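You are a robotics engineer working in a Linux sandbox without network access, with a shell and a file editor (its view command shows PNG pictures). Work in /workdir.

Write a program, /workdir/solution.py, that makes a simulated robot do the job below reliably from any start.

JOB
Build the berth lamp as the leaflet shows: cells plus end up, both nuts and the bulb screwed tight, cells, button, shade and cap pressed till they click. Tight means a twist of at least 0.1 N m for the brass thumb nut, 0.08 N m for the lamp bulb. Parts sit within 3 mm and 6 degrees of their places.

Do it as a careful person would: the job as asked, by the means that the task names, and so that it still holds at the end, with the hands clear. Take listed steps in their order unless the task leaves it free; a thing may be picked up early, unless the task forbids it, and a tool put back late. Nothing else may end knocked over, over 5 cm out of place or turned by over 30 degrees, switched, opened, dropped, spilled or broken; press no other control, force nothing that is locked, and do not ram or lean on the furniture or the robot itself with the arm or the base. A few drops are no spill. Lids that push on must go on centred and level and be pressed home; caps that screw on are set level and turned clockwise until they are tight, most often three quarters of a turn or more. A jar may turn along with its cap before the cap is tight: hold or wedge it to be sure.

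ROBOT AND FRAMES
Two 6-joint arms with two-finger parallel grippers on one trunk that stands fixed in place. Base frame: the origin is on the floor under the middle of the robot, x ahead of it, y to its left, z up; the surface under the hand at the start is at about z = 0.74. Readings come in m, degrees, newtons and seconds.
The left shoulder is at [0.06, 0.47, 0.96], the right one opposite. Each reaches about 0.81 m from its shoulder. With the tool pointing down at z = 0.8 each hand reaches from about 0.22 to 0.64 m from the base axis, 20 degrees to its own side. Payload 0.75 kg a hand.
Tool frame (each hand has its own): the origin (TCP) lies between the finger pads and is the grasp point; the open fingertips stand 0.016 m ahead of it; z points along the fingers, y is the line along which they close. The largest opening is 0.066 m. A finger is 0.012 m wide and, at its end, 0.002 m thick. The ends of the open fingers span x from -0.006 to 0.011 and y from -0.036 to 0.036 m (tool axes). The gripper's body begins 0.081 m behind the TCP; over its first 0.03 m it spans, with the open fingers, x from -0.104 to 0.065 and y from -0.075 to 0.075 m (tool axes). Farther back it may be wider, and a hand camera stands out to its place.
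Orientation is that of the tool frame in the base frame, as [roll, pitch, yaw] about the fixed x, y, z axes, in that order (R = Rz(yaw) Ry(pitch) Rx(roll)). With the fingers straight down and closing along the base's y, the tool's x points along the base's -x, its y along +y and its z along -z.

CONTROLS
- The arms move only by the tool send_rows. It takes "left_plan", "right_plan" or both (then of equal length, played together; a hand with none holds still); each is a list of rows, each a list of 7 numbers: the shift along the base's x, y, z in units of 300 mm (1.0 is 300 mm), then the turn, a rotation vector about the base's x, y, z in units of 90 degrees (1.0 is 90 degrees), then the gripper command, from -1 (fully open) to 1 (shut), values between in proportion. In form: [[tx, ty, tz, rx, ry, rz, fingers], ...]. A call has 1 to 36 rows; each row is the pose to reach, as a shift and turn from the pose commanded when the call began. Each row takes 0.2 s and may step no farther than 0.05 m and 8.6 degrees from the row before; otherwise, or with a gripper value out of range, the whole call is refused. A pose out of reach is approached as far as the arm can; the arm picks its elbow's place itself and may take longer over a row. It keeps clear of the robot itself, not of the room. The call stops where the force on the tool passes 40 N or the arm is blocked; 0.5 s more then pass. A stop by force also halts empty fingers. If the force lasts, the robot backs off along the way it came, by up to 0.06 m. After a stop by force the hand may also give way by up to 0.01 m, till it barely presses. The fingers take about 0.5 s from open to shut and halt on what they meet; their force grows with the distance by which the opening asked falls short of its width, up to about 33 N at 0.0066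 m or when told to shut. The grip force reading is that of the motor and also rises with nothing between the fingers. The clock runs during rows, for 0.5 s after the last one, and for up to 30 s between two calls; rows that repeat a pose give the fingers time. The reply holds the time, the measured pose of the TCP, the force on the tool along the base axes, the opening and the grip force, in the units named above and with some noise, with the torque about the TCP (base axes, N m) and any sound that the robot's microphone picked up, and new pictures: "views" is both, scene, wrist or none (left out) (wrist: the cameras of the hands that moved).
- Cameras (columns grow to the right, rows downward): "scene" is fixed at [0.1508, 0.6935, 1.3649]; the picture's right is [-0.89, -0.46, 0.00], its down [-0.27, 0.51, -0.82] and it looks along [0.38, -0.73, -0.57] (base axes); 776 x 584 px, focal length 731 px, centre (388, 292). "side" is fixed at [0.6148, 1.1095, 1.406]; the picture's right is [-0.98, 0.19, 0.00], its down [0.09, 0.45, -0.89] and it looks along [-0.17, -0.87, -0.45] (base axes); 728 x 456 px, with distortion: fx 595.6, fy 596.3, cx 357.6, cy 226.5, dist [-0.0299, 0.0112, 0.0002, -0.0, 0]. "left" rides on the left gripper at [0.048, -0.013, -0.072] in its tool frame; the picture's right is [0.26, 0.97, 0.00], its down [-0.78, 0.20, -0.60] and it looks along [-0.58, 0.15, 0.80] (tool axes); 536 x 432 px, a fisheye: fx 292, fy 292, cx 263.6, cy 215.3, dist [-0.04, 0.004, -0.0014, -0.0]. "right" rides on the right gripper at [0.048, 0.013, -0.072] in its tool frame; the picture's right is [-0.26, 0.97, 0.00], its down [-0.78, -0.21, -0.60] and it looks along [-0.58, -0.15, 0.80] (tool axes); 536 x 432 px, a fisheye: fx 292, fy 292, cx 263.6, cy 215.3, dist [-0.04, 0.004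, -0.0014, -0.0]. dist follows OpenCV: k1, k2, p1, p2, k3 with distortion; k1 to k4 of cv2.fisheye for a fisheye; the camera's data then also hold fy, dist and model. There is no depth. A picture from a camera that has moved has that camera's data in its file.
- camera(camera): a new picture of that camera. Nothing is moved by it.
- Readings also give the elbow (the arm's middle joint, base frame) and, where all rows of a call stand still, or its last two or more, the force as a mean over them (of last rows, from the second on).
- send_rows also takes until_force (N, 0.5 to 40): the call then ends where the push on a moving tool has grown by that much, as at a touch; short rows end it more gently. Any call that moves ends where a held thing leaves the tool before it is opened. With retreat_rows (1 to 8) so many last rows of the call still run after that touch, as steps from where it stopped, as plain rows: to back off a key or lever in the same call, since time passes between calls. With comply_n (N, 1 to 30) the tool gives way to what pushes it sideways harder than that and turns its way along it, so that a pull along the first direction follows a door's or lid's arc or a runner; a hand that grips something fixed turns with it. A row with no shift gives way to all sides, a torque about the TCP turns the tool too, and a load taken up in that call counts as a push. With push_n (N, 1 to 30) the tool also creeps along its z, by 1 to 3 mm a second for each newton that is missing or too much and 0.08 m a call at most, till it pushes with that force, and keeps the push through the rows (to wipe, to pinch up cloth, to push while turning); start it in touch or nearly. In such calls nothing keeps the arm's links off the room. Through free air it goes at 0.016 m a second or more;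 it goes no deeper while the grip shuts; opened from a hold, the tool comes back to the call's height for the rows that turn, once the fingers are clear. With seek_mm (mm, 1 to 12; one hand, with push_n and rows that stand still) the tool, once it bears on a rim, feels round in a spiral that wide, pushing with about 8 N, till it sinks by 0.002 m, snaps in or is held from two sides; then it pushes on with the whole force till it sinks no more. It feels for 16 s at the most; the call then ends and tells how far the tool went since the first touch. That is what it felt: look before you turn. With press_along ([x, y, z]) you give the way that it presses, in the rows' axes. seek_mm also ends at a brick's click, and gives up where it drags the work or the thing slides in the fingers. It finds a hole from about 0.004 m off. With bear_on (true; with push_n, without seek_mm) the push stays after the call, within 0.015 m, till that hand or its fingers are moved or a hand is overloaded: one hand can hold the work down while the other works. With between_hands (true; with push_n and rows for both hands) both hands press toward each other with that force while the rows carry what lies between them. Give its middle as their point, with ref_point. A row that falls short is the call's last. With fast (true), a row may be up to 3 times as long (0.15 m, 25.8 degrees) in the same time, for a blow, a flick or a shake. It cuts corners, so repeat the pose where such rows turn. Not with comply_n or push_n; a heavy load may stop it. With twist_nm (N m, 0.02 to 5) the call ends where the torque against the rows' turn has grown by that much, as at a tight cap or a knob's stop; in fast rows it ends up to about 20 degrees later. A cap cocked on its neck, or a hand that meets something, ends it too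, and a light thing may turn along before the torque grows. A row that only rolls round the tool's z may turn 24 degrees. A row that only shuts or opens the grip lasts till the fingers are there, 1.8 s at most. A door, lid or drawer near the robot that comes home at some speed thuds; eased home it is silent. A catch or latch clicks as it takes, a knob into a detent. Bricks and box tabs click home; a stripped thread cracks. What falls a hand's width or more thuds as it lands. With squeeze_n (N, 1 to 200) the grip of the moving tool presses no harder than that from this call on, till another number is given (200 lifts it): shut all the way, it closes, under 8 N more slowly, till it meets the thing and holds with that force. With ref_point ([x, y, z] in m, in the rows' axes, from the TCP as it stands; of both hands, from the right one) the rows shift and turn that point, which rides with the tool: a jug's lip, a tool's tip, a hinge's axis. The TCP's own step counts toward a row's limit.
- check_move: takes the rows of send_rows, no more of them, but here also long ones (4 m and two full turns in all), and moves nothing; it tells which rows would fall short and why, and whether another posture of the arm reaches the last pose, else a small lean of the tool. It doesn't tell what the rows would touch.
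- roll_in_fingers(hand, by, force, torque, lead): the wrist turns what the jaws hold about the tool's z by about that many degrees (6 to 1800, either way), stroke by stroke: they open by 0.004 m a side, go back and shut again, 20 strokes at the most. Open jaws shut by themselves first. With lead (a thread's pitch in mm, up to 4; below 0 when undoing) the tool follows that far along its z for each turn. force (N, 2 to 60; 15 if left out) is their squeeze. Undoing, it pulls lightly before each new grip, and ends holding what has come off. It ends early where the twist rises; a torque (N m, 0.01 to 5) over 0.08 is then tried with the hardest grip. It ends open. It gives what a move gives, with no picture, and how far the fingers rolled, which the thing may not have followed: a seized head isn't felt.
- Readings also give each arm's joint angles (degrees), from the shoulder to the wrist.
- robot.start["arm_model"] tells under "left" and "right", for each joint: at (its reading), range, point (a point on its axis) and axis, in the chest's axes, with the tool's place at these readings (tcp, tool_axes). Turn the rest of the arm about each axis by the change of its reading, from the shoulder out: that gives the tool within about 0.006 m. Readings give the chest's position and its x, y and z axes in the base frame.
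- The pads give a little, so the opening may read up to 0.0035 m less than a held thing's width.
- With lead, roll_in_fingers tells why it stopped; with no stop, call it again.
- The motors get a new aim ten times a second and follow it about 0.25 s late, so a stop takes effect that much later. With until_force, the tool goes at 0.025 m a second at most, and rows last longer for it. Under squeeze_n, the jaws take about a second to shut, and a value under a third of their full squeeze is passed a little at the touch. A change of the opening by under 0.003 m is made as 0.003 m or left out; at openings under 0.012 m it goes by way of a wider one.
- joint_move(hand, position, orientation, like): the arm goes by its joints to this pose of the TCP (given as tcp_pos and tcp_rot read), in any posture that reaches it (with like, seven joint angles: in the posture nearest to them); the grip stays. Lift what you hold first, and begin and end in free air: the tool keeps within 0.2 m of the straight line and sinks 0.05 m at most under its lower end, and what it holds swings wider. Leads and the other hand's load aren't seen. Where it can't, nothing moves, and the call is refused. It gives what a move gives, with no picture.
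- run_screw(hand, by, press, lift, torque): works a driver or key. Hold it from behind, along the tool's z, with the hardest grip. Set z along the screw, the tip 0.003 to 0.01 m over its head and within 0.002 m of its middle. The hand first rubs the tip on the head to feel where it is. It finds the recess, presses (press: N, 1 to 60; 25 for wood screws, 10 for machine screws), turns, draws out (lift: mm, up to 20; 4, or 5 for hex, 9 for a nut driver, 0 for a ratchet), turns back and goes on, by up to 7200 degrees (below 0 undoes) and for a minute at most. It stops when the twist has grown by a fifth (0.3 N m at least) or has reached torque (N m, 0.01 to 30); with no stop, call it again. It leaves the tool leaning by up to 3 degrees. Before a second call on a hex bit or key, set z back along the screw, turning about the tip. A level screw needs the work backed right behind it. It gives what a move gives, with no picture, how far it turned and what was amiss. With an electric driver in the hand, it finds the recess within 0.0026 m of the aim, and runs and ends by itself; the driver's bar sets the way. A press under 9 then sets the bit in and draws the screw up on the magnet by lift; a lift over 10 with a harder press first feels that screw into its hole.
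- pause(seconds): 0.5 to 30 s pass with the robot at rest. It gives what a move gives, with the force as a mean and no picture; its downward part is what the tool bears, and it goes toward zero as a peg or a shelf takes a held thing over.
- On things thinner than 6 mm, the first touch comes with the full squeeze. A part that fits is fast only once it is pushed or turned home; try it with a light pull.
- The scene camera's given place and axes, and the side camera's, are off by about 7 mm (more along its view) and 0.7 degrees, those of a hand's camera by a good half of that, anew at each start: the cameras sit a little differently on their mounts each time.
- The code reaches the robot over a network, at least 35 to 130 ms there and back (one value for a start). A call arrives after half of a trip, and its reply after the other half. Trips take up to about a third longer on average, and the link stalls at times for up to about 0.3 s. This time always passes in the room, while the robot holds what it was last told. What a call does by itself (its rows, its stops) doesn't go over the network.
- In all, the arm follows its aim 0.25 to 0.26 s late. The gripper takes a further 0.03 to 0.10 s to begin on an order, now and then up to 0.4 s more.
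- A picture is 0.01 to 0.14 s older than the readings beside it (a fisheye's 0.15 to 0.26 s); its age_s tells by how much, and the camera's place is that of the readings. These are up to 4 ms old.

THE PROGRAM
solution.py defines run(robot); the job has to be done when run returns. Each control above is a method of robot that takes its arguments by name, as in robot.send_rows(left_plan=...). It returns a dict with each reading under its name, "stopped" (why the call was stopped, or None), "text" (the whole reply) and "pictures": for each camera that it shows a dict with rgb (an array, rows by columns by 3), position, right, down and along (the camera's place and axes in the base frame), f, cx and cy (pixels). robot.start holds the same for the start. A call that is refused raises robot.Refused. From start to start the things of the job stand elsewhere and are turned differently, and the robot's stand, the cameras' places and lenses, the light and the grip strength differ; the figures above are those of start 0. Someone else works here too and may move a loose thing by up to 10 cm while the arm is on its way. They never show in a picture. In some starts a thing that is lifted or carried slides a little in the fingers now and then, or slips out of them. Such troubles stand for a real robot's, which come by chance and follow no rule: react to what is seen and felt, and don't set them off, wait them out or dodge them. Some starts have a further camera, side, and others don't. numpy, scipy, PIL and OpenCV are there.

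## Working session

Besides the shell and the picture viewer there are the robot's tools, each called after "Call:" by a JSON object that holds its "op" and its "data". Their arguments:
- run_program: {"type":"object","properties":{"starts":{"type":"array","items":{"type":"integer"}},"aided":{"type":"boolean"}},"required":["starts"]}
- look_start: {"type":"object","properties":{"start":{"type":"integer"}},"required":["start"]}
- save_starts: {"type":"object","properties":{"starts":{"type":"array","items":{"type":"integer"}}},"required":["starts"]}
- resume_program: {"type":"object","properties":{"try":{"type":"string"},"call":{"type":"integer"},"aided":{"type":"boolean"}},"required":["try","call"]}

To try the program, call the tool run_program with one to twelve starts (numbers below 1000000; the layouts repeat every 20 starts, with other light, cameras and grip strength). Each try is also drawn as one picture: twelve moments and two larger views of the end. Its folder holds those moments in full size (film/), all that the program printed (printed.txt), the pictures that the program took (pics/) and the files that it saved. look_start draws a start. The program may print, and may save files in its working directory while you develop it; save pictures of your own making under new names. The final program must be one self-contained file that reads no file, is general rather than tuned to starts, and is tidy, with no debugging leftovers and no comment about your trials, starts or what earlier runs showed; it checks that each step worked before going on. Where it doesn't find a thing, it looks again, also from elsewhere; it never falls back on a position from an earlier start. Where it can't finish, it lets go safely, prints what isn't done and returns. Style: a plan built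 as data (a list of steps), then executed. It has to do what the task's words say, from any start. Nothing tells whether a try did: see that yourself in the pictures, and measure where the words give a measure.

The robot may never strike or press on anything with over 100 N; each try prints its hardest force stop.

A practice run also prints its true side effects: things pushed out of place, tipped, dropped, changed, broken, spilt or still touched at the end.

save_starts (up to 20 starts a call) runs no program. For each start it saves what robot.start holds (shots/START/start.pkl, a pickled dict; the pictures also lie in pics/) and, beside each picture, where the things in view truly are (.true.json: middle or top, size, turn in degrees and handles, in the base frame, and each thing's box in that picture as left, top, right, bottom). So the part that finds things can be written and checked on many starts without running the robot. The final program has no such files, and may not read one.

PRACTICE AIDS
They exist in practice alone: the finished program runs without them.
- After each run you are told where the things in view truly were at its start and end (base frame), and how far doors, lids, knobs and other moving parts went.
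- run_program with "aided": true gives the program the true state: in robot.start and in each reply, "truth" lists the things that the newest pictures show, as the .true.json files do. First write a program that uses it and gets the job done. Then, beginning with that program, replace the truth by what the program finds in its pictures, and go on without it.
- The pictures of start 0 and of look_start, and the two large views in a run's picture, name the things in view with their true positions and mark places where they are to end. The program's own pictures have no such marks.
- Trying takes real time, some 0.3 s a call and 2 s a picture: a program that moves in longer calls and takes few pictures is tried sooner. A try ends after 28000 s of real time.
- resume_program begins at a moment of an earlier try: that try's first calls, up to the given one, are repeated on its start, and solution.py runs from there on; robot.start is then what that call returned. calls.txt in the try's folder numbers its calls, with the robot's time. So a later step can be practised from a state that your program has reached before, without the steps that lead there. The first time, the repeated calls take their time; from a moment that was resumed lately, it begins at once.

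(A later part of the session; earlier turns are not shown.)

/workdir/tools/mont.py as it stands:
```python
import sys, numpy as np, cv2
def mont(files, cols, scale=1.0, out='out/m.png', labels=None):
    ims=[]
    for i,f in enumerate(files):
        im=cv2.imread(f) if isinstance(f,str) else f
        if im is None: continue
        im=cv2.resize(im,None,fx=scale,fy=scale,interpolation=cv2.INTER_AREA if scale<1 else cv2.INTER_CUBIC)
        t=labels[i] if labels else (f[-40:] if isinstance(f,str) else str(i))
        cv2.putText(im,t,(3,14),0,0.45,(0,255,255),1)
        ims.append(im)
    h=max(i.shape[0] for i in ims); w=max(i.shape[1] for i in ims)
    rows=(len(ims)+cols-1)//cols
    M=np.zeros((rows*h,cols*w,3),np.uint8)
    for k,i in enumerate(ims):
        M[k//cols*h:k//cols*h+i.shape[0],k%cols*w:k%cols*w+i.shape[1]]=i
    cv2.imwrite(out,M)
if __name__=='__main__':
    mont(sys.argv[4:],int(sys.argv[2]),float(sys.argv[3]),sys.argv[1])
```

View /workdir/out/m2.png

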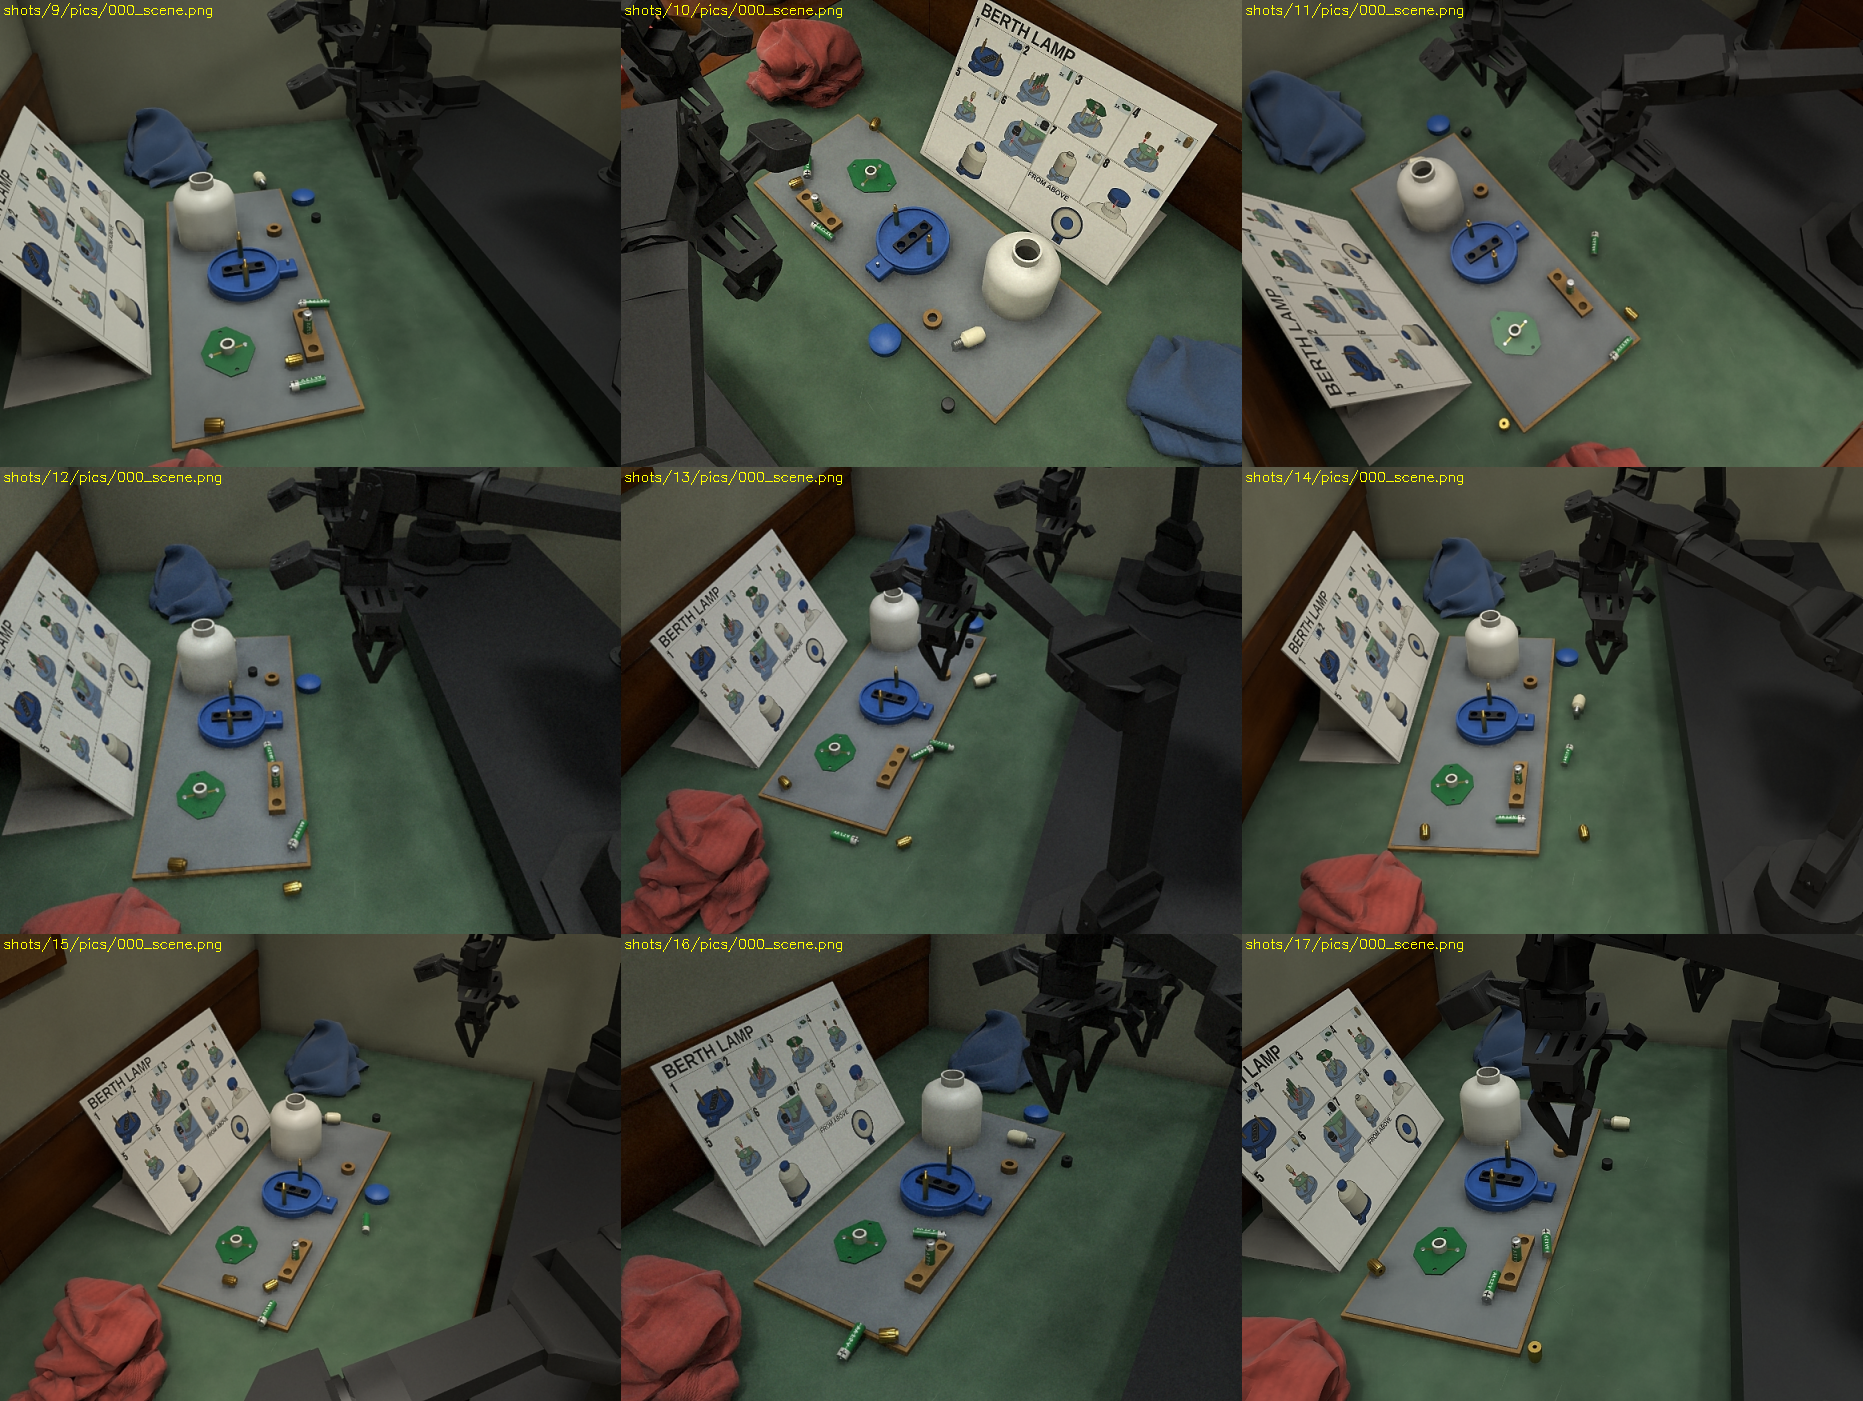

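```bash
cd /workdir; python3 - <<'E'
import cv2, numpy as np
im=cv2.imread('shots/10/pics/000_scene.png')
src=np.float32([[432,-20],[745,157],[608,355],[373,196]])
dst=np.float32([[0,0],[1500,0],[1500,1100],[0,1100]])
H=cv2.getPerspectiveTransform(src,dst)
cv2.imwrite('out/leaf.png',cv2.warpPerspective(im,H,(1500,1100),flags=cv2.INTER_CUBIC))
E
```

```text
(no output)
```

View /workdir/out/leaf.png

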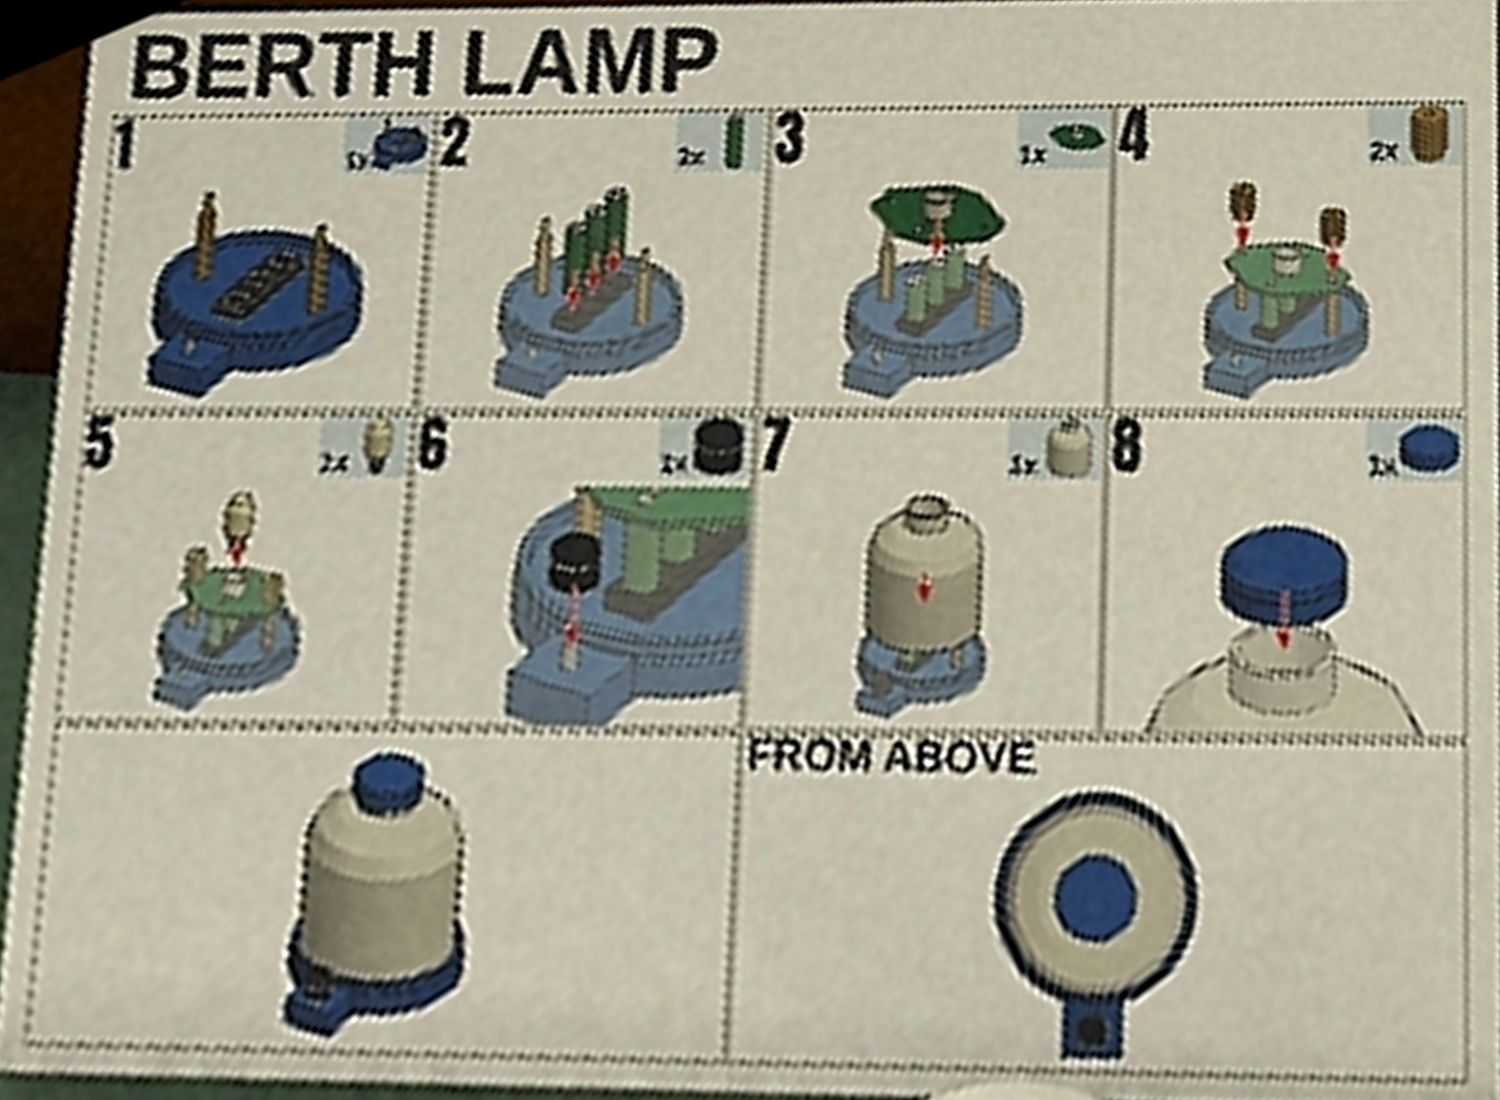

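Call:
{"op": "look_start", "data": {"start": 11}}

```text
time_s: 0.0
left_tcp_pos: [0.3805, 0.1733, 0.9984]
left_tcp_rot: [179.6, -0.6, -180.0]
left_contact_force: [0.2, -0.1, 0.4]
left_torque: [0.06, 0.01, -0.01]
left_finger_gap: 0.066
left_grip_force: 0.2
left_joint angles: [42.7, 16.2, 0.0, 80.1, 0.2, 84.4, 42.6]
left_elbow: [0.164, 0.374, 1.2309]
right_tcp_pos: [0.4007, -0.1195, 0.9671]
right_tcp_rot: [-179.4, -0.5, 180.0]
right_contact_force: [0.2, -0.1, 0.8]
right_torque: [-0.02, -0.04, -0.02]
right_finger_gap: 0.066
right_grip_force: 0.1
right_joint angles: [45.8, 28.0, 0.0, 67.8, 0.0, 85.1, 45.8]
right_elbow: [0.1948, -0.331, 1.1969]
chest position: [-0.0, -0.0, 0.9601]
chest axes: [[1.0, 0.0, 0.0], [0.0, 1.0, 0.0], [0.0, 0.0, 1.0]]
pictures: runs/002_start11/pics/000_scene.png, runs/002_start11/pics/000_right.png, runs/002_start11/pics/000_left.png, runs/002_start11/pics/000_side.png
```

View /workdir/runs/002_start11/pics/000_scene.png

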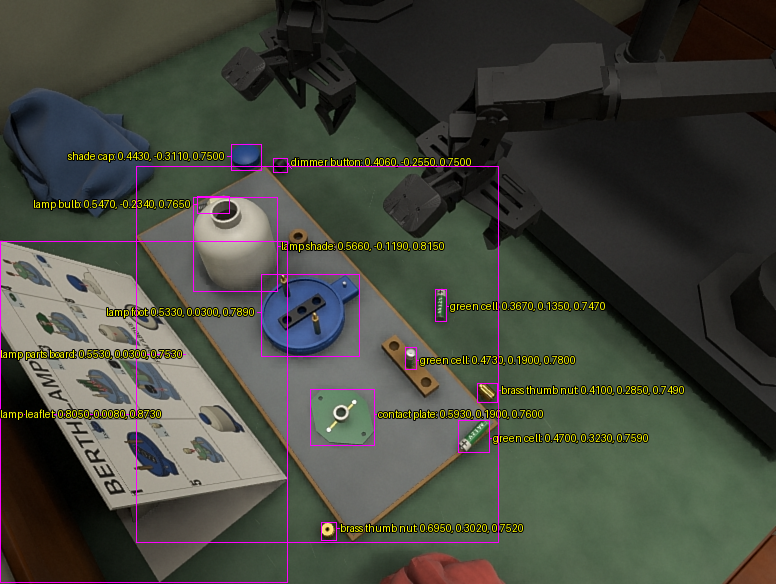

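```bash
cd /workdir; ls -R runs | head -30; python3 - <<'E'
import cv2, numpy as np
a=cv2.imread('shots/11/pics/000_scene.png')[130:560,100:520]
b=cv2.imread('shots/9/pics/000_scene.png')[200:584,190:470]
cv2.imwrite('out/a.png',cv2.resize(a,None,fx=3.3,fy=3.3,interpolation=cv2.INTER_CUBIC))
cv2.imwrite('out/b.png',cv2.resize(b,None,fx=3.5,fy=3.5,interpolation=cv2.INTER_CUBIC))
E
```

```text
runs:
002_start11

runs/002_start11:
pics

runs/002_start11/pics:
000_left.json
000_left.png
000_right.json
000_right.png
000_scene.json
000_scene.png
000_side.json
000_side.png
```

View /workdir/out/b.png

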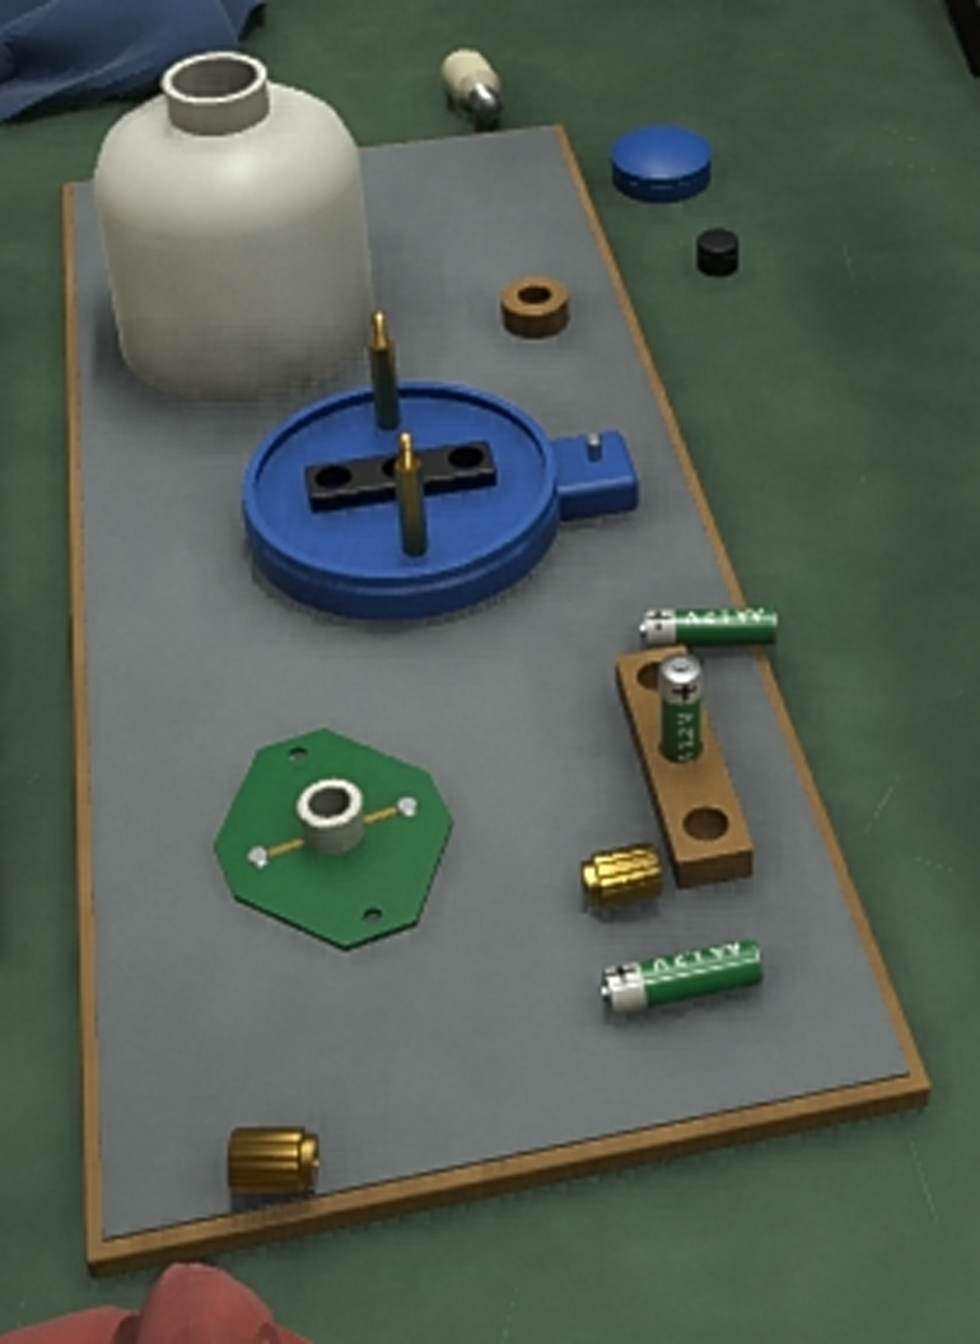

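```bash
cd /workdir
cat > solution.py <<'E'
import numpy as np, time, os, sys
from scipy.spatial.transform import Rotation as Rot

def run(robot):
    print(os.getcwd(), os.listdir('.')[:20], sys.version, os.cpu_count())
    print([m for m in dir(robot) if not m.startswith('_')])
    st = robot.start
    print(st.keys())
    p = np.array(st['left_tcp_pos'])
    for tgt in ([0.548, 0.03, 0.82], [0.50, 0.08, 0.82], [0.45, 0.05, 0.82]):
        d = (np.array(tgt) - p) / 0.3
        r = robot.check_move(left_plan=[[*d, 0, 0, 0, -1]])
        print(tgt, r)
    d = (np.array([0.45, 0.15, 0.90]) - p) / 0.3
    n = 6
    t = time.time()
    r = robot.send_rows(left_plan=[[*(d * (k + 1) / n), 0, 0, 0, -1] for k in range(n)], views='none')
    print(time.time() - t, r['text'])
    r = robot.pause(seconds=1.0)
    print(r['text'])
    t = time.time()
    r = robot.camera(camera='left')
    print(time.time() - t, {k: v for k, v in r.items() if k != 'pictures'})
    for g in (-0.5, 0, 0.5, 1):
        r = robot.send_rows(left_plan=[[0, 0, 0, 0, 0, 0, g]] * 3, views='wrist')
        print(r['text'])
    for ax in range(3):
        for step in (0.001, 0.001, 0.001, 0.001, 0.002, 0.004, -0.001, -0.001, -0.001, -0.001, -0.002, -0.004):
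            row = [0, 0, 0, 0, 0, 0, 1]; row[ax] = step / 0.3
            r = robot.send_rows(left_plan=[row], views='none')
            print(ax, step, r['time_s'], r['left_tcp_pos'], r['left_tcp_rot'], r['left_contact_force'], r['left_joint angles'])
E
```

```text
(no output)
```

Call:
{"op": "run_program", "data": {"starts": [1], "aided": true}}

```text
start 1: the program ran to its end; ended at 40 s after 46 calls; force stops 0; side effects: none; picture: runs/003_start1/film.png
truly, at the start (base frame, m): contact plate middle [0.593, 0.19, 0.76], turned -78.0 degrees; green cell middle [0.526, 0.288, 0.759], turned -2.0 degrees; green cell middle [0.473, 0.19, 0.78], turned -90.0 degrees; green cell middle [0.411, 0.092, 0.747], turned -158.0 degrees; brass thumb nut middle [0.455, 0.366, 0.749], turned 154.0 degrees; brass thumb nut middle [0.659, 0.306, 0.761], turned -163.0 degrees; lamp bulb middle [0.45, -0.226, 0.764], turned 133.0 degrees; dimmer button middle [0.394, -0.165, 0.748], turned 81.0 degrees; lamp shade middle [0.598, -0.12, 0.815], turned -90.0 degrees; shade cap middle [0.463, -0.302, 0.75], turned 94.0 degrees; lamp foot middle [0.533, 0.03, 0.789], turned -90.0 degrees; lamp parts board middle [0.553, 0.03, 0.753], turned -90.0 degrees; red t-shirt middle [0.676, 0.487, 0.784], its own corners (two of the hem, then the upper outer ends) [[0.77, 0.496, 0.743], [0.666, 0.468, 0.742], [0.757, 0.616, 0.752], [0.745, 0.428, 0.741]], the middle of its top edge [0.566, 0.52, 0.745], 12% lying open
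truly, at the end (base frame, m): contact plate middle [0.593, 0.19, 0.76], turned -78.0 degrees; green cell middle [0.526, 0.288, 0.759], turned -2.0 degrees; green cell middle [0.473, 0.19, 0.78], turned -90.0 degrees; green cell middle [0.411, 0.092, 0.747], turned -158.0 degrees; brass thumb nut middle [0.455, 0.366, 0.749], turned 154.0 degrees; brass thumb nut middle [0.659, 0.306, 0.761], turned -163.0 degrees; lamp bulb middle [0.45, -0.226, 0.764], turned 133.0 degrees; dimmer button middle [0.394, -0.165, 0.748], turned 81.0 degrees; lamp shade middle [0.598, -0.12, 0.815], turned -90.0 degrees; shade cap middle [0.463, -0.302, 0.75], turned 94.0 degrees; lamp foot middle [0.533, 0.03, 0.789], turned -90.0 degrees; lamp parts board middle [0.553, 0.03, 0.753], turned -90.0 degrees; lamp leaflet middle [0.811, 0.091, 0.873], turned -90.0 degrees; red t-shirt middle [0.676, 0.487, 0.784], its own corners (two of the hem, then the upper outer ends) [[0.77, 0.496, 0.743], [0.666, 0.468, 0.742], [0.757, 0.616, 0.752], [0.745, 0.428, 0.741]], the middle of its top edge [0.566, 0.52, 0.745], 12% lying open
001 22.9 [0.4468, 0.1548, 0.8862] [178.7, -1.5, 179.9] [8.3, -7.8, -1.0] [39.2, 34.5, 0.0, 72.5, -0.1, 74.9, 39.1]
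1 0.002 23.7 [0.4469, 0.1565, 0.8845] [178.6, -1.5, 179.9] [9.1, -7.7, -1.3] [39.1, 34.5, 0.0, 72.9, -0.1, 74.8, 39.0]
1 0.004 24.6 [0.4469, 0.1602, 0.8842] [178.6, -1.6, -180.0] [10.2, -8.3, -0.7] [38.7, 34.1, 0.0, 73.6, -0.1, 74.5, 38.6]
1 -0.001 25.4 [0.4469, 0.1603, 0.8842] [178.6, -1.6, -180.0] [6.7, -5.9, -1.0] [38.7, 34.1, 0.0, 73.6, -0.1, 74.5, 38.6]
1 -0.001 26.2 [0.4469, 0.1603, 0.8844] [178.6, -1.6, -180.0] [4.6, -3.1, -1.7] [38.7, 34.0, 0.0, 73.7, -0.1, 74.5, 38.6]
1 -0.001 27.0 [0.447, 0.1602, 0.8847] [178.6, -1.6, -180.0] [0.9, -0.7, -2.5] [38.7, 34.0, 0.0, 73.7, -0.1, 74.5, 38.6]
1 -0.001 27.8 [0.447, 0.16, 0.8849] [178.6, -1.5, 179.9] [2.0, -1.7, -2.9] [38.7, 34.0, 0.0, 73.6, -0.1, 74.5, 38.6]
1 -0.002 28.7 [0.4483, 0.1577, 0.8876] [178.9, -1.2, 179.9] [-2.4, 2.0, -2.8] [38.9, 34.0, 0.0, 73.1, -0.1, 74.5, 38.7]
1 -0.004 29.5 [0.448, 0.1543, 0.8906] [179.1, -0.9, 179.9] [-3.1, 2.6, -2.9] [39.2, 34.0, 0.0, 72.5, -0.1, 74.8, 39.1]
2 0.001 30.3 [0.4487, 0.1535, 0.8927] [179.2, -0.8, 179.9] [-3.6, 3.3, -2.3] [39.2, 34.0, 0.0, 72.1, -0.1, 75.0, 39.1]
2 0.001 31.1 [0.4483, 0.1532, 0.8929] [179.2, -0.8, 179.9] [-2.8, 2.7, -1.3] [39.2, 33.9, 0.0, 72.1, -0.1, 75.1, 39.1]
2 0.001 31.9 [0.4482, 0.1532, 0.8936] [179.1, -0.9, 179.9] [-3.7, 3.6, -2.4] [39.2, 33.9, 0.0, 72.0, -0.1, 75.3, 39.1]
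2 0.001 32.8 [0.4485, 0.1533, 0.894] [179.1, -0.9, 179.9] [-3.5, 2.4, -1.9] [39.2, 33.9, 0.0, 71.9, -0.1, 75.4, 39.1]
2 0.002 33.6 [0.4486, 0.1529, 0.8965] [179.1, -0.9, 179.9] [-3.3, 4.7, -1.3] [39.3, 33.9, 0.0, 71.5, -0.1, 75.9, 39.1]
2 0.004 34.4 [0.4475, 0.1538, 0.8969] [178.9, -1.2, 179.9] [-2.1, 2.7, -3.4] [39.3, 33.9, 0.0, 71.4, -0.1, 76.4, 39.1]
2 -0.001 35.2 [0.4476, 0.1537, 0.8972] [178.9, -1.2, 179.9] [-1.3, 0.6, -2.4] [39.3, 33.9, 0.0, 71.4, -0.1, 76.4, 39.1]
2 -0.001 36.0 [0.4477, 0.1536, 0.8974] [178.9, -1.1, 179.9] [-0.9, 1.5, -1.3] [39.3, 33.9, 0.0, 71.3, -0.1, 76.4, 39.1]
2 -0.001 36.9 [0.4478, 0.1531, 0.8973] [178.9, -1.1, 179.9] [-0.5, 0.0, -1.2] [39.3, 33.9, 0.0, 71.3, -0.1, 76.4, 39.1]
2 -0.001 37.7 [0.4479, 0.153, 0.8974] [179.0, -1.1, 179.9] [1.3, 0.1, 0.3] [39.3, 33.9, 0.0, 71.3, -0.1, 76.3, 39.1]
2 -0.002 38.5 [0.4489, 0.1523, 0.898] [179.2, -0.8, 179.9] [3.6, -1.4, 0.2] [39.3, 33.9, 0.0, 71.3, -0.1, 75.9, 39.1]
2 -0.004 39.6 [0.4496, 0.1516, 0.8964] [179.4, -0.5, 179.9] [4.3, -3.9, 1.0] [39.3, 33.9, 0.0, 71.6, -0.1, 75.3, 39.1]
```

```bash
cd /workdir; ls runs/003_start1 runs/003_start1/pics; head -c 9000 runs/003_start1/printed.txt; head -20 runs/003_start1/calls.txt | cut -c1-200
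```

```text
runs/003_start1:
calls.txt
film
film.png
pics
printed.txt
solution.py

runs/003_start1/pics:
000_left.json
000_left.png
000_right.json
000_right.png
000_scene.json
000_scene.png
000_side.json
000_side.png
006_left.json
006_left.png
007_left.json
007_left.png
009_left.json
009_left.png
010_left.json
010_left.png
011_left.json
011_left.png
/workdir/runs/003_start1 ['.link', 'solution.py', 'printed.txt', 'pics'] 3.13.15 (main, Aug  5 2026, 12:25:43) [GCC 15.3.0] 2
['Refused', 'start']
dict_keys(['stopped', 'text', 'time_s', 'left_tcp_pos', 'left_tcp_rot', 'left_contact_force', 'left_torque', 'left_finger_gap', 'left_grip_force', 'left_joint angles', 'left_elbow', 'right_tcp_pos', 'right_tcp_rot', 'right_contact_force', 'right_torque', 'right_finger_gap', 'right_grip_force', 'right_joint angles', 'right_elbow', 'chest position', 'chest axes', 'truth', 'pictures', 'arm_model'])
[0.548, 0.03, 0.82] {'stopped': None, 'text': 'left hand would fall short: row 1 (row 1: joint 2 at its end (1 is at the shoulder); short by 0.075 m and 0.0 degrees; no clear posture reaches the last pose from here; it does with the tool turned by [-21.0, -21.0, 0.0] degrees about the base axes)', 'left hand would fall short': 'row 1 (row 1: joint 2 at its end (1 is at the shoulder); short by 0.075 m and 0.0 degrees; no clear posture reaches the last pose from here; it does with the tool turned by [-21.0, -21.0, 0.0] degrees about the base axes)', 'truth': [{'name': 'contact plate', 'centre': [0.593, 0.19, 0.76], 'size': [0.096, 0.076, 0.017], 'yaw': -78.0, 'tilt': 0, 'foot_top_z': [0.752, 0.769]}, {'name': 'green cell', 'centre': [0.526, 0.288, 0.759], 'size': [0.014, 0.014, 0.05], 'yaw': -2.0, 'tilt': 90, 'foot_top_z': [0.752, 0.766]}, {'name': 'green cell', 'centre': [0.473, 0.19, 0.78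], 'size': [0.014, 0.014, 0.05], 'yaw': -90.0, 'tilt': 0, 'foot_top_z': [0.755, 0.805]}, {'name': 'green cell', 'centre': [0.411, 0.092, 0.747], 'size': [0.014, 0.014, 0.05], 'yaw': -158.0, 'tilt': 90, 'foot_top_z': [0.739, 0.755]}, {'name': 'brass thumb nut', 'centre': [0.455, 0.366, 0.749], 'size': [0.018, 0.018, 0.024], 'yaw': 154.0, 'tilt': 90, 'foot_top_z': [0.74, 0.758]}, {'name': 'brass thumb nut', 'centre': [0.659, 0.306, 0.761], 'size': [0.018, 0.018, 0.024], 'yaw': -163.0, 'tilt': 90, 'foot_top_z': [0.752, 0.77]}, {'name': 'lamp bulb', 'centre': [0.45, -0.226, 0.764], 'size': [0.025, 0.025, 0.055], 'yaw': 133.0, 'tilt': 90, 'foot_top_z': [0.752, 0.777]}, {'name': 'dimmer button', 'centre': [0.394, -0.165, 0.748], 'size': [0.02, 0.02, 0.016], 'yaw': 81.0, 'tilt': 0, 'foot_top_z': [0.74, 0.756]}, {'name': 'lamp shade', 'centre': [0.598, -0.12, 0.815], 'size': [0.112, 0.112, 0.126], 'yaw': -90.0, 'tilt': 0, 'foot_top_z': [0.752, 0.878]}, {'name': 'shade cap', 'centre': [0.463, -0.302, 0.75], 'size': [0.05, 0.05, 0.021], 'yaw': 94.0, 'tilt': 0, 'foot_top_z': [0.74, 0.761]}, {'name': 'lamp foot', 'centre': [0.533, 0.03, 0.789], 'size': [0.124, 0.154, 0.073], 'yaw': -90.0, 'tilt': 0, 'foot_top_z': [0.752, 0.825]}, {'name': 'lamp parts board', 'centre': [0.553, 0.03, 0.753], 'size': [0.6, 0.25, 0.026], 'yaw': -90.0, 'tilt': 0, 'foot_top_z': [0.74, 0.766]}, {'name': 'red t-shirt', 'centre': [0.676, 0.487, 0.784], 'corners': [[0.592, 0.588, 0.742], [0.613, 0.412, 0.801], [0.767, 0.416, 0.743], [0.741, 0.635, 0.747]], 'top_z': 0.884, 'own_corners': [[0.77, 0.496, 0.743], [0.666, 0.468, 0.742], [0.757, 0.616, 0.752], [0.745, 0.428, 0.741]], 'lies_open': 0.12, 'neck': [0.566, 0.52, 0.745]}], 'pictures': {}}
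[0.5, 0.08, 0.82] {'stopped': None, 'text': 'every row is in reach', 'every row is in reach': '', 'truth': [{'name': 'contact plate', 'centre': [0.593, 0.19, 0.76], 'size': [0.096, 0.076, 0.017], 'yaw': -78.0, 'tilt': 0, 'foot_top_z': [0.752, 0.769]}, {'name': 'green cell', 'centre': [0.526, 0.288, 0.759], 'size': [0.014, 0.014, 0.05], 'yaw': -2.0, 'tilt': 90, 'foot_top_z': [0.752, 0.766]}, {'name': 'green cell', 'centre': [0.473, 0.19, 0.78], 'size': [0.014, 0.014, 0.05], 'yaw': -90.0, 'tilt': 0, 'foot_top_z': [0.755, 0.805]}, {'name': 'green cell', 'centre': [0.411, 0.092, 0.747], 'size': [0.014, 0.014, 0.05], 'yaw': -158.0, 'tilt': 90, 'foot_top_z': [0.739, 0.755]}, {'name': 'brass thumb nut', 'centre': [0.455, 0.366, 0.749], 'size': [0.018, 0.018, 0.024], 'yaw': 154.0, 'tilt': 90, 'foot_top_z': [0.74, 0.758]}, {'name': 'brass thumb nut', 'centre': [0.659, 0.306, 0.761], 'size': [0.018, 0.018, 0.024], 'yaw': -163.0, 'tilt': 90, 'foot_top_z': [0.752, 0.77]}, {'name': 'lamp bulb', 'centre': [0.45, -0.226, 0.764], 'size': [0.025, 0.025, 0.055], 'yaw': 133.0, 'tilt': 90, 'foot_top_z': [0.752, 0.777]}, {'name': 'dimmer button', 'centre': [0.394, -0.165, 0.748], 'size': [0.02, 0.02, 0.016], 'yaw': 81.0, 'tilt': 0, 'foot_top_z': [0.74, 0.756]}, {'name': 'lamp shade', 'centre': [0.598, -0.12, 0.815], 'size': [0.112, 0.112, 0.126], 'yaw': -90.0, 'tilt': 0, 'foot_top_z': [0.752, 0.878]}, {'name': 'shade cap', 'centre': [0.463, -0.302, 0.75], 'size': [0.05, 0.05, 0.021], 'yaw': 94.0, 'tilt': 0, 'foot_top_z': [0.74, 0.761]}, {'name': 'lamp foot', 'centre': [0.533, 0.03, 0.789], 'size': [0.124, 0.154, 0.073], 'yaw': -90.0, 'tilt': 0, 'foot_top_z': [0.752, 0.825]}, {'name': 'lamp parts board', 'centre': [0.553, 0.03, 0.753], 'size': [0.6, 0.25, 0.026], 'yaw': -90.0, 'tilt': 0, 'foot_top_z':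 [0.74, 0.766]}, {'name': 'red t-shirt', 'centre': [0.676, 0.487, 0.784], 'corners': [[0.592, 0.588, 0.742], [0.613, 0.412, 0.801], [0.767, 0.416, 0.743], [0.741, 0.635, 0.747]], 'top_z': 0.884, 'own_corners': [[0.77, 0.496, 0.743], [0.666, 0.468, 0.742], [0.757, 0.616, 0.752], [0.745, 0.428, 0.741]], 'lies_open': 0.12, 'neck': [0.566, 0.52, 0.745]}], 'pictures': {}}
[0.45, 0.05, 0.82] {'stopped': None, 'text': 'every row is in reach', 'every row is in reach': '', 'truth': [{'name': 'contact plate', 'centre': [0.593, 0.19, 0.76], 'size': [0.096, 0.076, 0.017], 'yaw': -78.0, 'tilt': 0, 'foot_top_z': [0.752, 0.769]}, {'name': 'green cell', 'centre': [0.526, 0.288, 0.759], 'size': [0.014, 0.014, 0.05], 'yaw': -2.0, 'tilt': 90, 'foot_top_z': [0.752, 0.766]}, {'name': 'green cell', 'centre': [0.473, 0.19, 0.78], 'size': [0.014, 0.014, 0.05], 'yaw': -90.0, 'tilt': 0, 'foot_top_z': [0.755, 0.805]}, {'name': 'green cell', 'centre': [0.411, 0.092, 0.747], 'size': [0.014, 0.014, 0.05], 'yaw': -158.0, 'tilt': 90, 'foot_top_z': [0.739, 0.755]}, {'name': 'brass thumb nut', 'centre': [0.455, 0.366, 0.749], 'size': [0.018, 0.018, 0.024], 'yaw': 154.0, 'tilt': 90, 'foot_top_z': [0.74, 0.758]}, {'name': 'brass thumb nut', 'centre': [0.659, 0.306, 0.761], 'size': [0.018, 0.018, 0.024], 'yaw': -163.0, 'tilt': 90, 'foot_top_z': [0.752, 0.77]}, {'name': 'lamp bulb', 'centre': [0.45, -0.226, 0.764], 'size': [0.025, 0.025, 0.055], 'yaw': 133.0, 'tilt': 90, 'foot_top_z': [0.752, 0.777]}, {'name': 'dimmer button', 'centre': [0.394, -0.165, 0.748], 'size': [0.02, 0.02, 0.016], 'yaw': 81.0, 'tilt': 0, 'foot_top_z': [0.74, 0.756]}, {'name': 'lamp shade', 'centre': [0.598, -0.12, 0.815], 'size': [0.112, 0.112, 0.126], 'yaw': -90.0, 'tilt': 0, 'foot_top_z': [0.752, 0.878]}, {'name': 'shade cap', 'centre':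 [0.463, -0.302, 0.75], 'size': [0.05, 0.05, 0.021], 'yaw': 94.0, 'tilt': 0, 'foot_top_z': [0.74, 0.761]}, {'name': 'lamp foot', 'centre': [0.533, 0.03, 0.789], 'size': [0.124, 0.154, 0.073], 'yaw': -90.0, 'tilt': 0, 'foot_top_z': [0.752, 0.825]}, {'name': 'lamp parts board', 'centre': [0.553, 0.03, 0.753], 'size': [0.6, 0.25, 0.026], 'yaw': -90.0, 'tilt': 0, 'foot_top_z': [0.74, 0.766]}, {'name': 'red t-shirt', 'centre': [0.676, 0.487, 0.784], 'corners': [[0.592, 0.588, 0.742], [0.613, 0.412, 0.801], [0.767, 0.416, 0.743], [0.741, 0.635, 0.747]], 'top_z': 0.884, 'own_corners': [[0.77, 0.496, 0.743], [0.666, 0.468, 0.742], [0.757, 0.616, 0.752], [0.745, 0.428, 0.741]], 'lies_open': 0.12, 'neck': [0.566, 0.52, 0.745]}], 'pictures': {}}
1.6416504383087158 time_s: 2.2
left_tcp_pos: [0.4475, 0.1537, 0.9013]
left_tcp_rot: [179.6, -0.5, 179.9]
left_contact_force: [-7.0, 6.1, 0.2]
left_torque: [0.13, 0.19, -0.01]
left_finger_gap: 0.0661
left_grip_force: 0.0
left_joint angles: [39.2, 32.8, 0.0, 72.4, 0.0, 75.5, 39.1]
left_elbow: [0.2249, 0.3352, 1.1801]
right_tcp_pos: [0.2831, -0.0627, 1.049]
right_tcp_rot: [-179.2, -0.3, -179.9]
right_contact_force: [-3.7, -7.3, -4.2]
right_torque: [0.2, -0.09, -0.01]
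right_finger_gap: 0.0661
right_grip_force: 0.1
right_joint angles: [61.3, 22.4, 0.0, 61.1, -0.1, 97.3, 61.2]
right_elbow: [0.1409, -0.321, 1.2149]
left joints allow a turn about the tool's z of: [210.0, -130.0]
chest position: [0.0, 0.0, 0.96]
chest axes: [[1.0, 0.0, 0.0], [0.0, 1.0, 0.0], [0.0, 0.0, 1.0]]
time_s: 3.8
left_tcp_pos: [0.4482, 0.1531, 0.9012]
left_tcp_rot: [179.6, -0.4, 179.9]
left_contact_force: [-5.8, 5.0, -0.1]
left_mean force: [-6.65, 5.67, 0.23]
left_torque: [0.11, 0.16, 0.0]
left_finger_gap: 0.0661
left_grip_force: 0.0
left_joint angles: [39.2, 33.0, 0.0, 72.1, 0.0, 75.4, 39.1]
left_elbow: [0.225, 0.3352, 1.179]
right_tcp_pos: [0.2832, -0.0624, 1.0492]
right_tcp_rot: [-179.3, -0.3, -179.9]
right_contact_force: [-2.6, -5.6, -4.1]
right_mean force: [-3.23, -6.3, -4.04]
right_torque: [0.18, -0.06, 0.02]
right_finger_gap: 0.0661
right_grip_force: 0.1
right_joint angles: [61.3, 22.4, 0.0, 61.0, -0.1, 97.4, 61.2]
right_elbow: [0.1409, -0.321, 1.2149]
chest pos1 0.1 s check_move
2 0.2 s check_move
3 0.3 s check_move
4 2.2 s send_rows
5 3.8 s pause
6 3.9 s camera
7 5.3 s send_rows
8 6.8 s send_rows
9 8.2 s send_rows
10 9.6 s send_rows
11 10.4 s send_rows
12 11.3 s send_rows
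13 12.1 s send_rows
14 13.0 s send_rows
15 13.8 s send_rows
16 14.7 s send_rows
17 15.5 s send_rows
18 16.3 s send_rows
19 17.1 s send_rows
20 18.0 s send_rows
```

```bash
cd /workdir; grep -E "left_finger_gap|left_grip_force" runs/003_start1/printed.txt | cut -c1-100; grep -E "^[0-9] " runs/003_start1/printed.txt | head -17; python3 tools/mont.py out/m.png 3 1.2 runs/003_start1/pics/0{07,08,09,10,11}_left.png
```

```text
dict_keys(['stopped', 'text', 'time_s', 'left_tcp_pos', 'left_tcp_rot', 'left_contact_force', 'left_
left_finger_gap: 0.0661
left_grip_force: 0.0
left_finger_gap: 0.0661
left_grip_force: 0.0
left_finger_gap: 0.05
left_grip_force: 0.0
left_finger_gap: 0.0329
left_grip_force: 0.1
left_finger_gap: 0.016
left_grip_force: 0.0
left_finger_gap: 0.0
left_grip_force: 25.6
0 0.001 10.4 [0.4492, 0.152, 0.9011] [179.8, -0.2, 179.9] [-4.6, 3.8, 0.7] [39.3, 33.1, 0.0, 72.0, 0.0, 75.2, 39.1]
0 0.001 11.3 [0.4496, 0.1515, 0.9007] [179.8, -0.1, 179.9] [-8.6, 6.0, 0.4] [39.3, 33.2, 0.0, 71.8, 0.0, 75.2, 39.1]
0 0.001 12.1 [0.45, 0.1512, 0.9006] [179.9, -0.1, 179.9] [-8.0, 5.2, -1.0] [39.3, 33.3, 0.0, 71.6, 0.0, 75.2, 39.1]
0 0.001 13.0 [0.4509, 0.1507, 0.9006] [179.9, 0.0, 179.9] [-7.7, 6.2, -1.7] [39.3, 33.5, 0.0, 71.4, 0.0, 75.3, 39.1]
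0 0.002 13.8 [0.4528, 0.1504, 0.901] [179.9, 0.0, 179.9] [-8.7, 6.1, -0.7] [39.2, 33.8, 0.0, 70.8, -0.1, 75.5, 39.1]
0 0.004 14.7 [0.4572, 0.1507, 0.9008] [179.9, 0.0, 179.9] [-9.9, 7.0, -0.2] [38.8, 34.5, 0.0, 69.6, -0.1, 76.0, 38.7]
0 -0.001 15.5 [0.4572, 0.1508, 0.9008] [179.9, 0.0, 179.9] [-6.7, 4.8, 0.0] [38.8, 34.5, 0.0, 69.5, -0.1, 76.1, 38.7]
0 -0.001 16.3 [0.4573, 0.1508, 0.9008] [179.9, 0.0, -180.0] [-2.0, 2.0, 2.4] [38.8, 34.5, 0.0, 69.5, -0.1, 76.1, 38.7]
0 -0.001 17.1 [0.4569, 0.1513, 0.8999] [179.8, -0.1, 179.9] [3.3, -2.2, 3.2] [38.8, 34.6, 0.0, 69.7, -0.1, 76.1, 38.7]
0 -0.001 18.0 [0.4557, 0.1522, 0.8981] [179.6, -0.4, 179.9] [4.2, -3.4, 2.6] [38.8, 34.6, 0.0, 70.0, -0.1, 76.0, 38.7]
0 -0.002 18.8 [0.4535, 0.1525, 0.8947] [179.4, -0.6, 179.9] [5.2, -3.1, 2.0] [38.9, 34.6, 0.0, 70.7, -0.1, 75.6, 38.8]
0 -0.004 19.6 [0.4493, 0.1528, 0.8894] [179.0, -1.1, 179.9] [7.8, -5.1, 0.3] [39.2, 34.6, 0.0, 71.7, -0.1, 75.2, 39.1]
1 0.001 20.4 [0.4486, 0.153, 0.8889] [179.0, -1.1, 179.9] [7.1, -5.5, 0.4] [39.2, 34.6, 0.0, 71.9, -0.1, 75.1, 39.1]
1 0.001 21.3 [0.4485, 0.1531, 0.8889] [179.0, -1.1, 179.9] [7.9, -5.6, 1.4] [39.2, 34.5, 0.0, 71.9, -0.1, 75.1, 39.1]
1 0.001 22.1 [0.4478, 0.1541, 0.8876] [178.9, -1.3, 179.9] [8.5, -7.2, -1.3] [39.2, 34.5, 0.0, 72.2, -0.1, 75.0, 39.1]
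1 0.001 22.9 [0.4468, 0.1548, 0.8862] [178.7, -1.5, 179.9] [8.3, -7.8, -1.0] [39.2, 34.5, 0.0, 72.5, -0.1, 74.9, 39.1]
1 0.002 23.7 [0.4469, 0.1565, 0.8845] [178.6, -1.5, 179.9] [9.1, -7.7, -1.3] [39.1, 34.5, 0.0, 72.9, -0.1, 74.8, 39.0][ WARN:0@0.024] global loadsave.cpp:275 findDecoder imread_('runs/003_start1/pics/008_left.png'): can't open/read file: check file path/integrity
```

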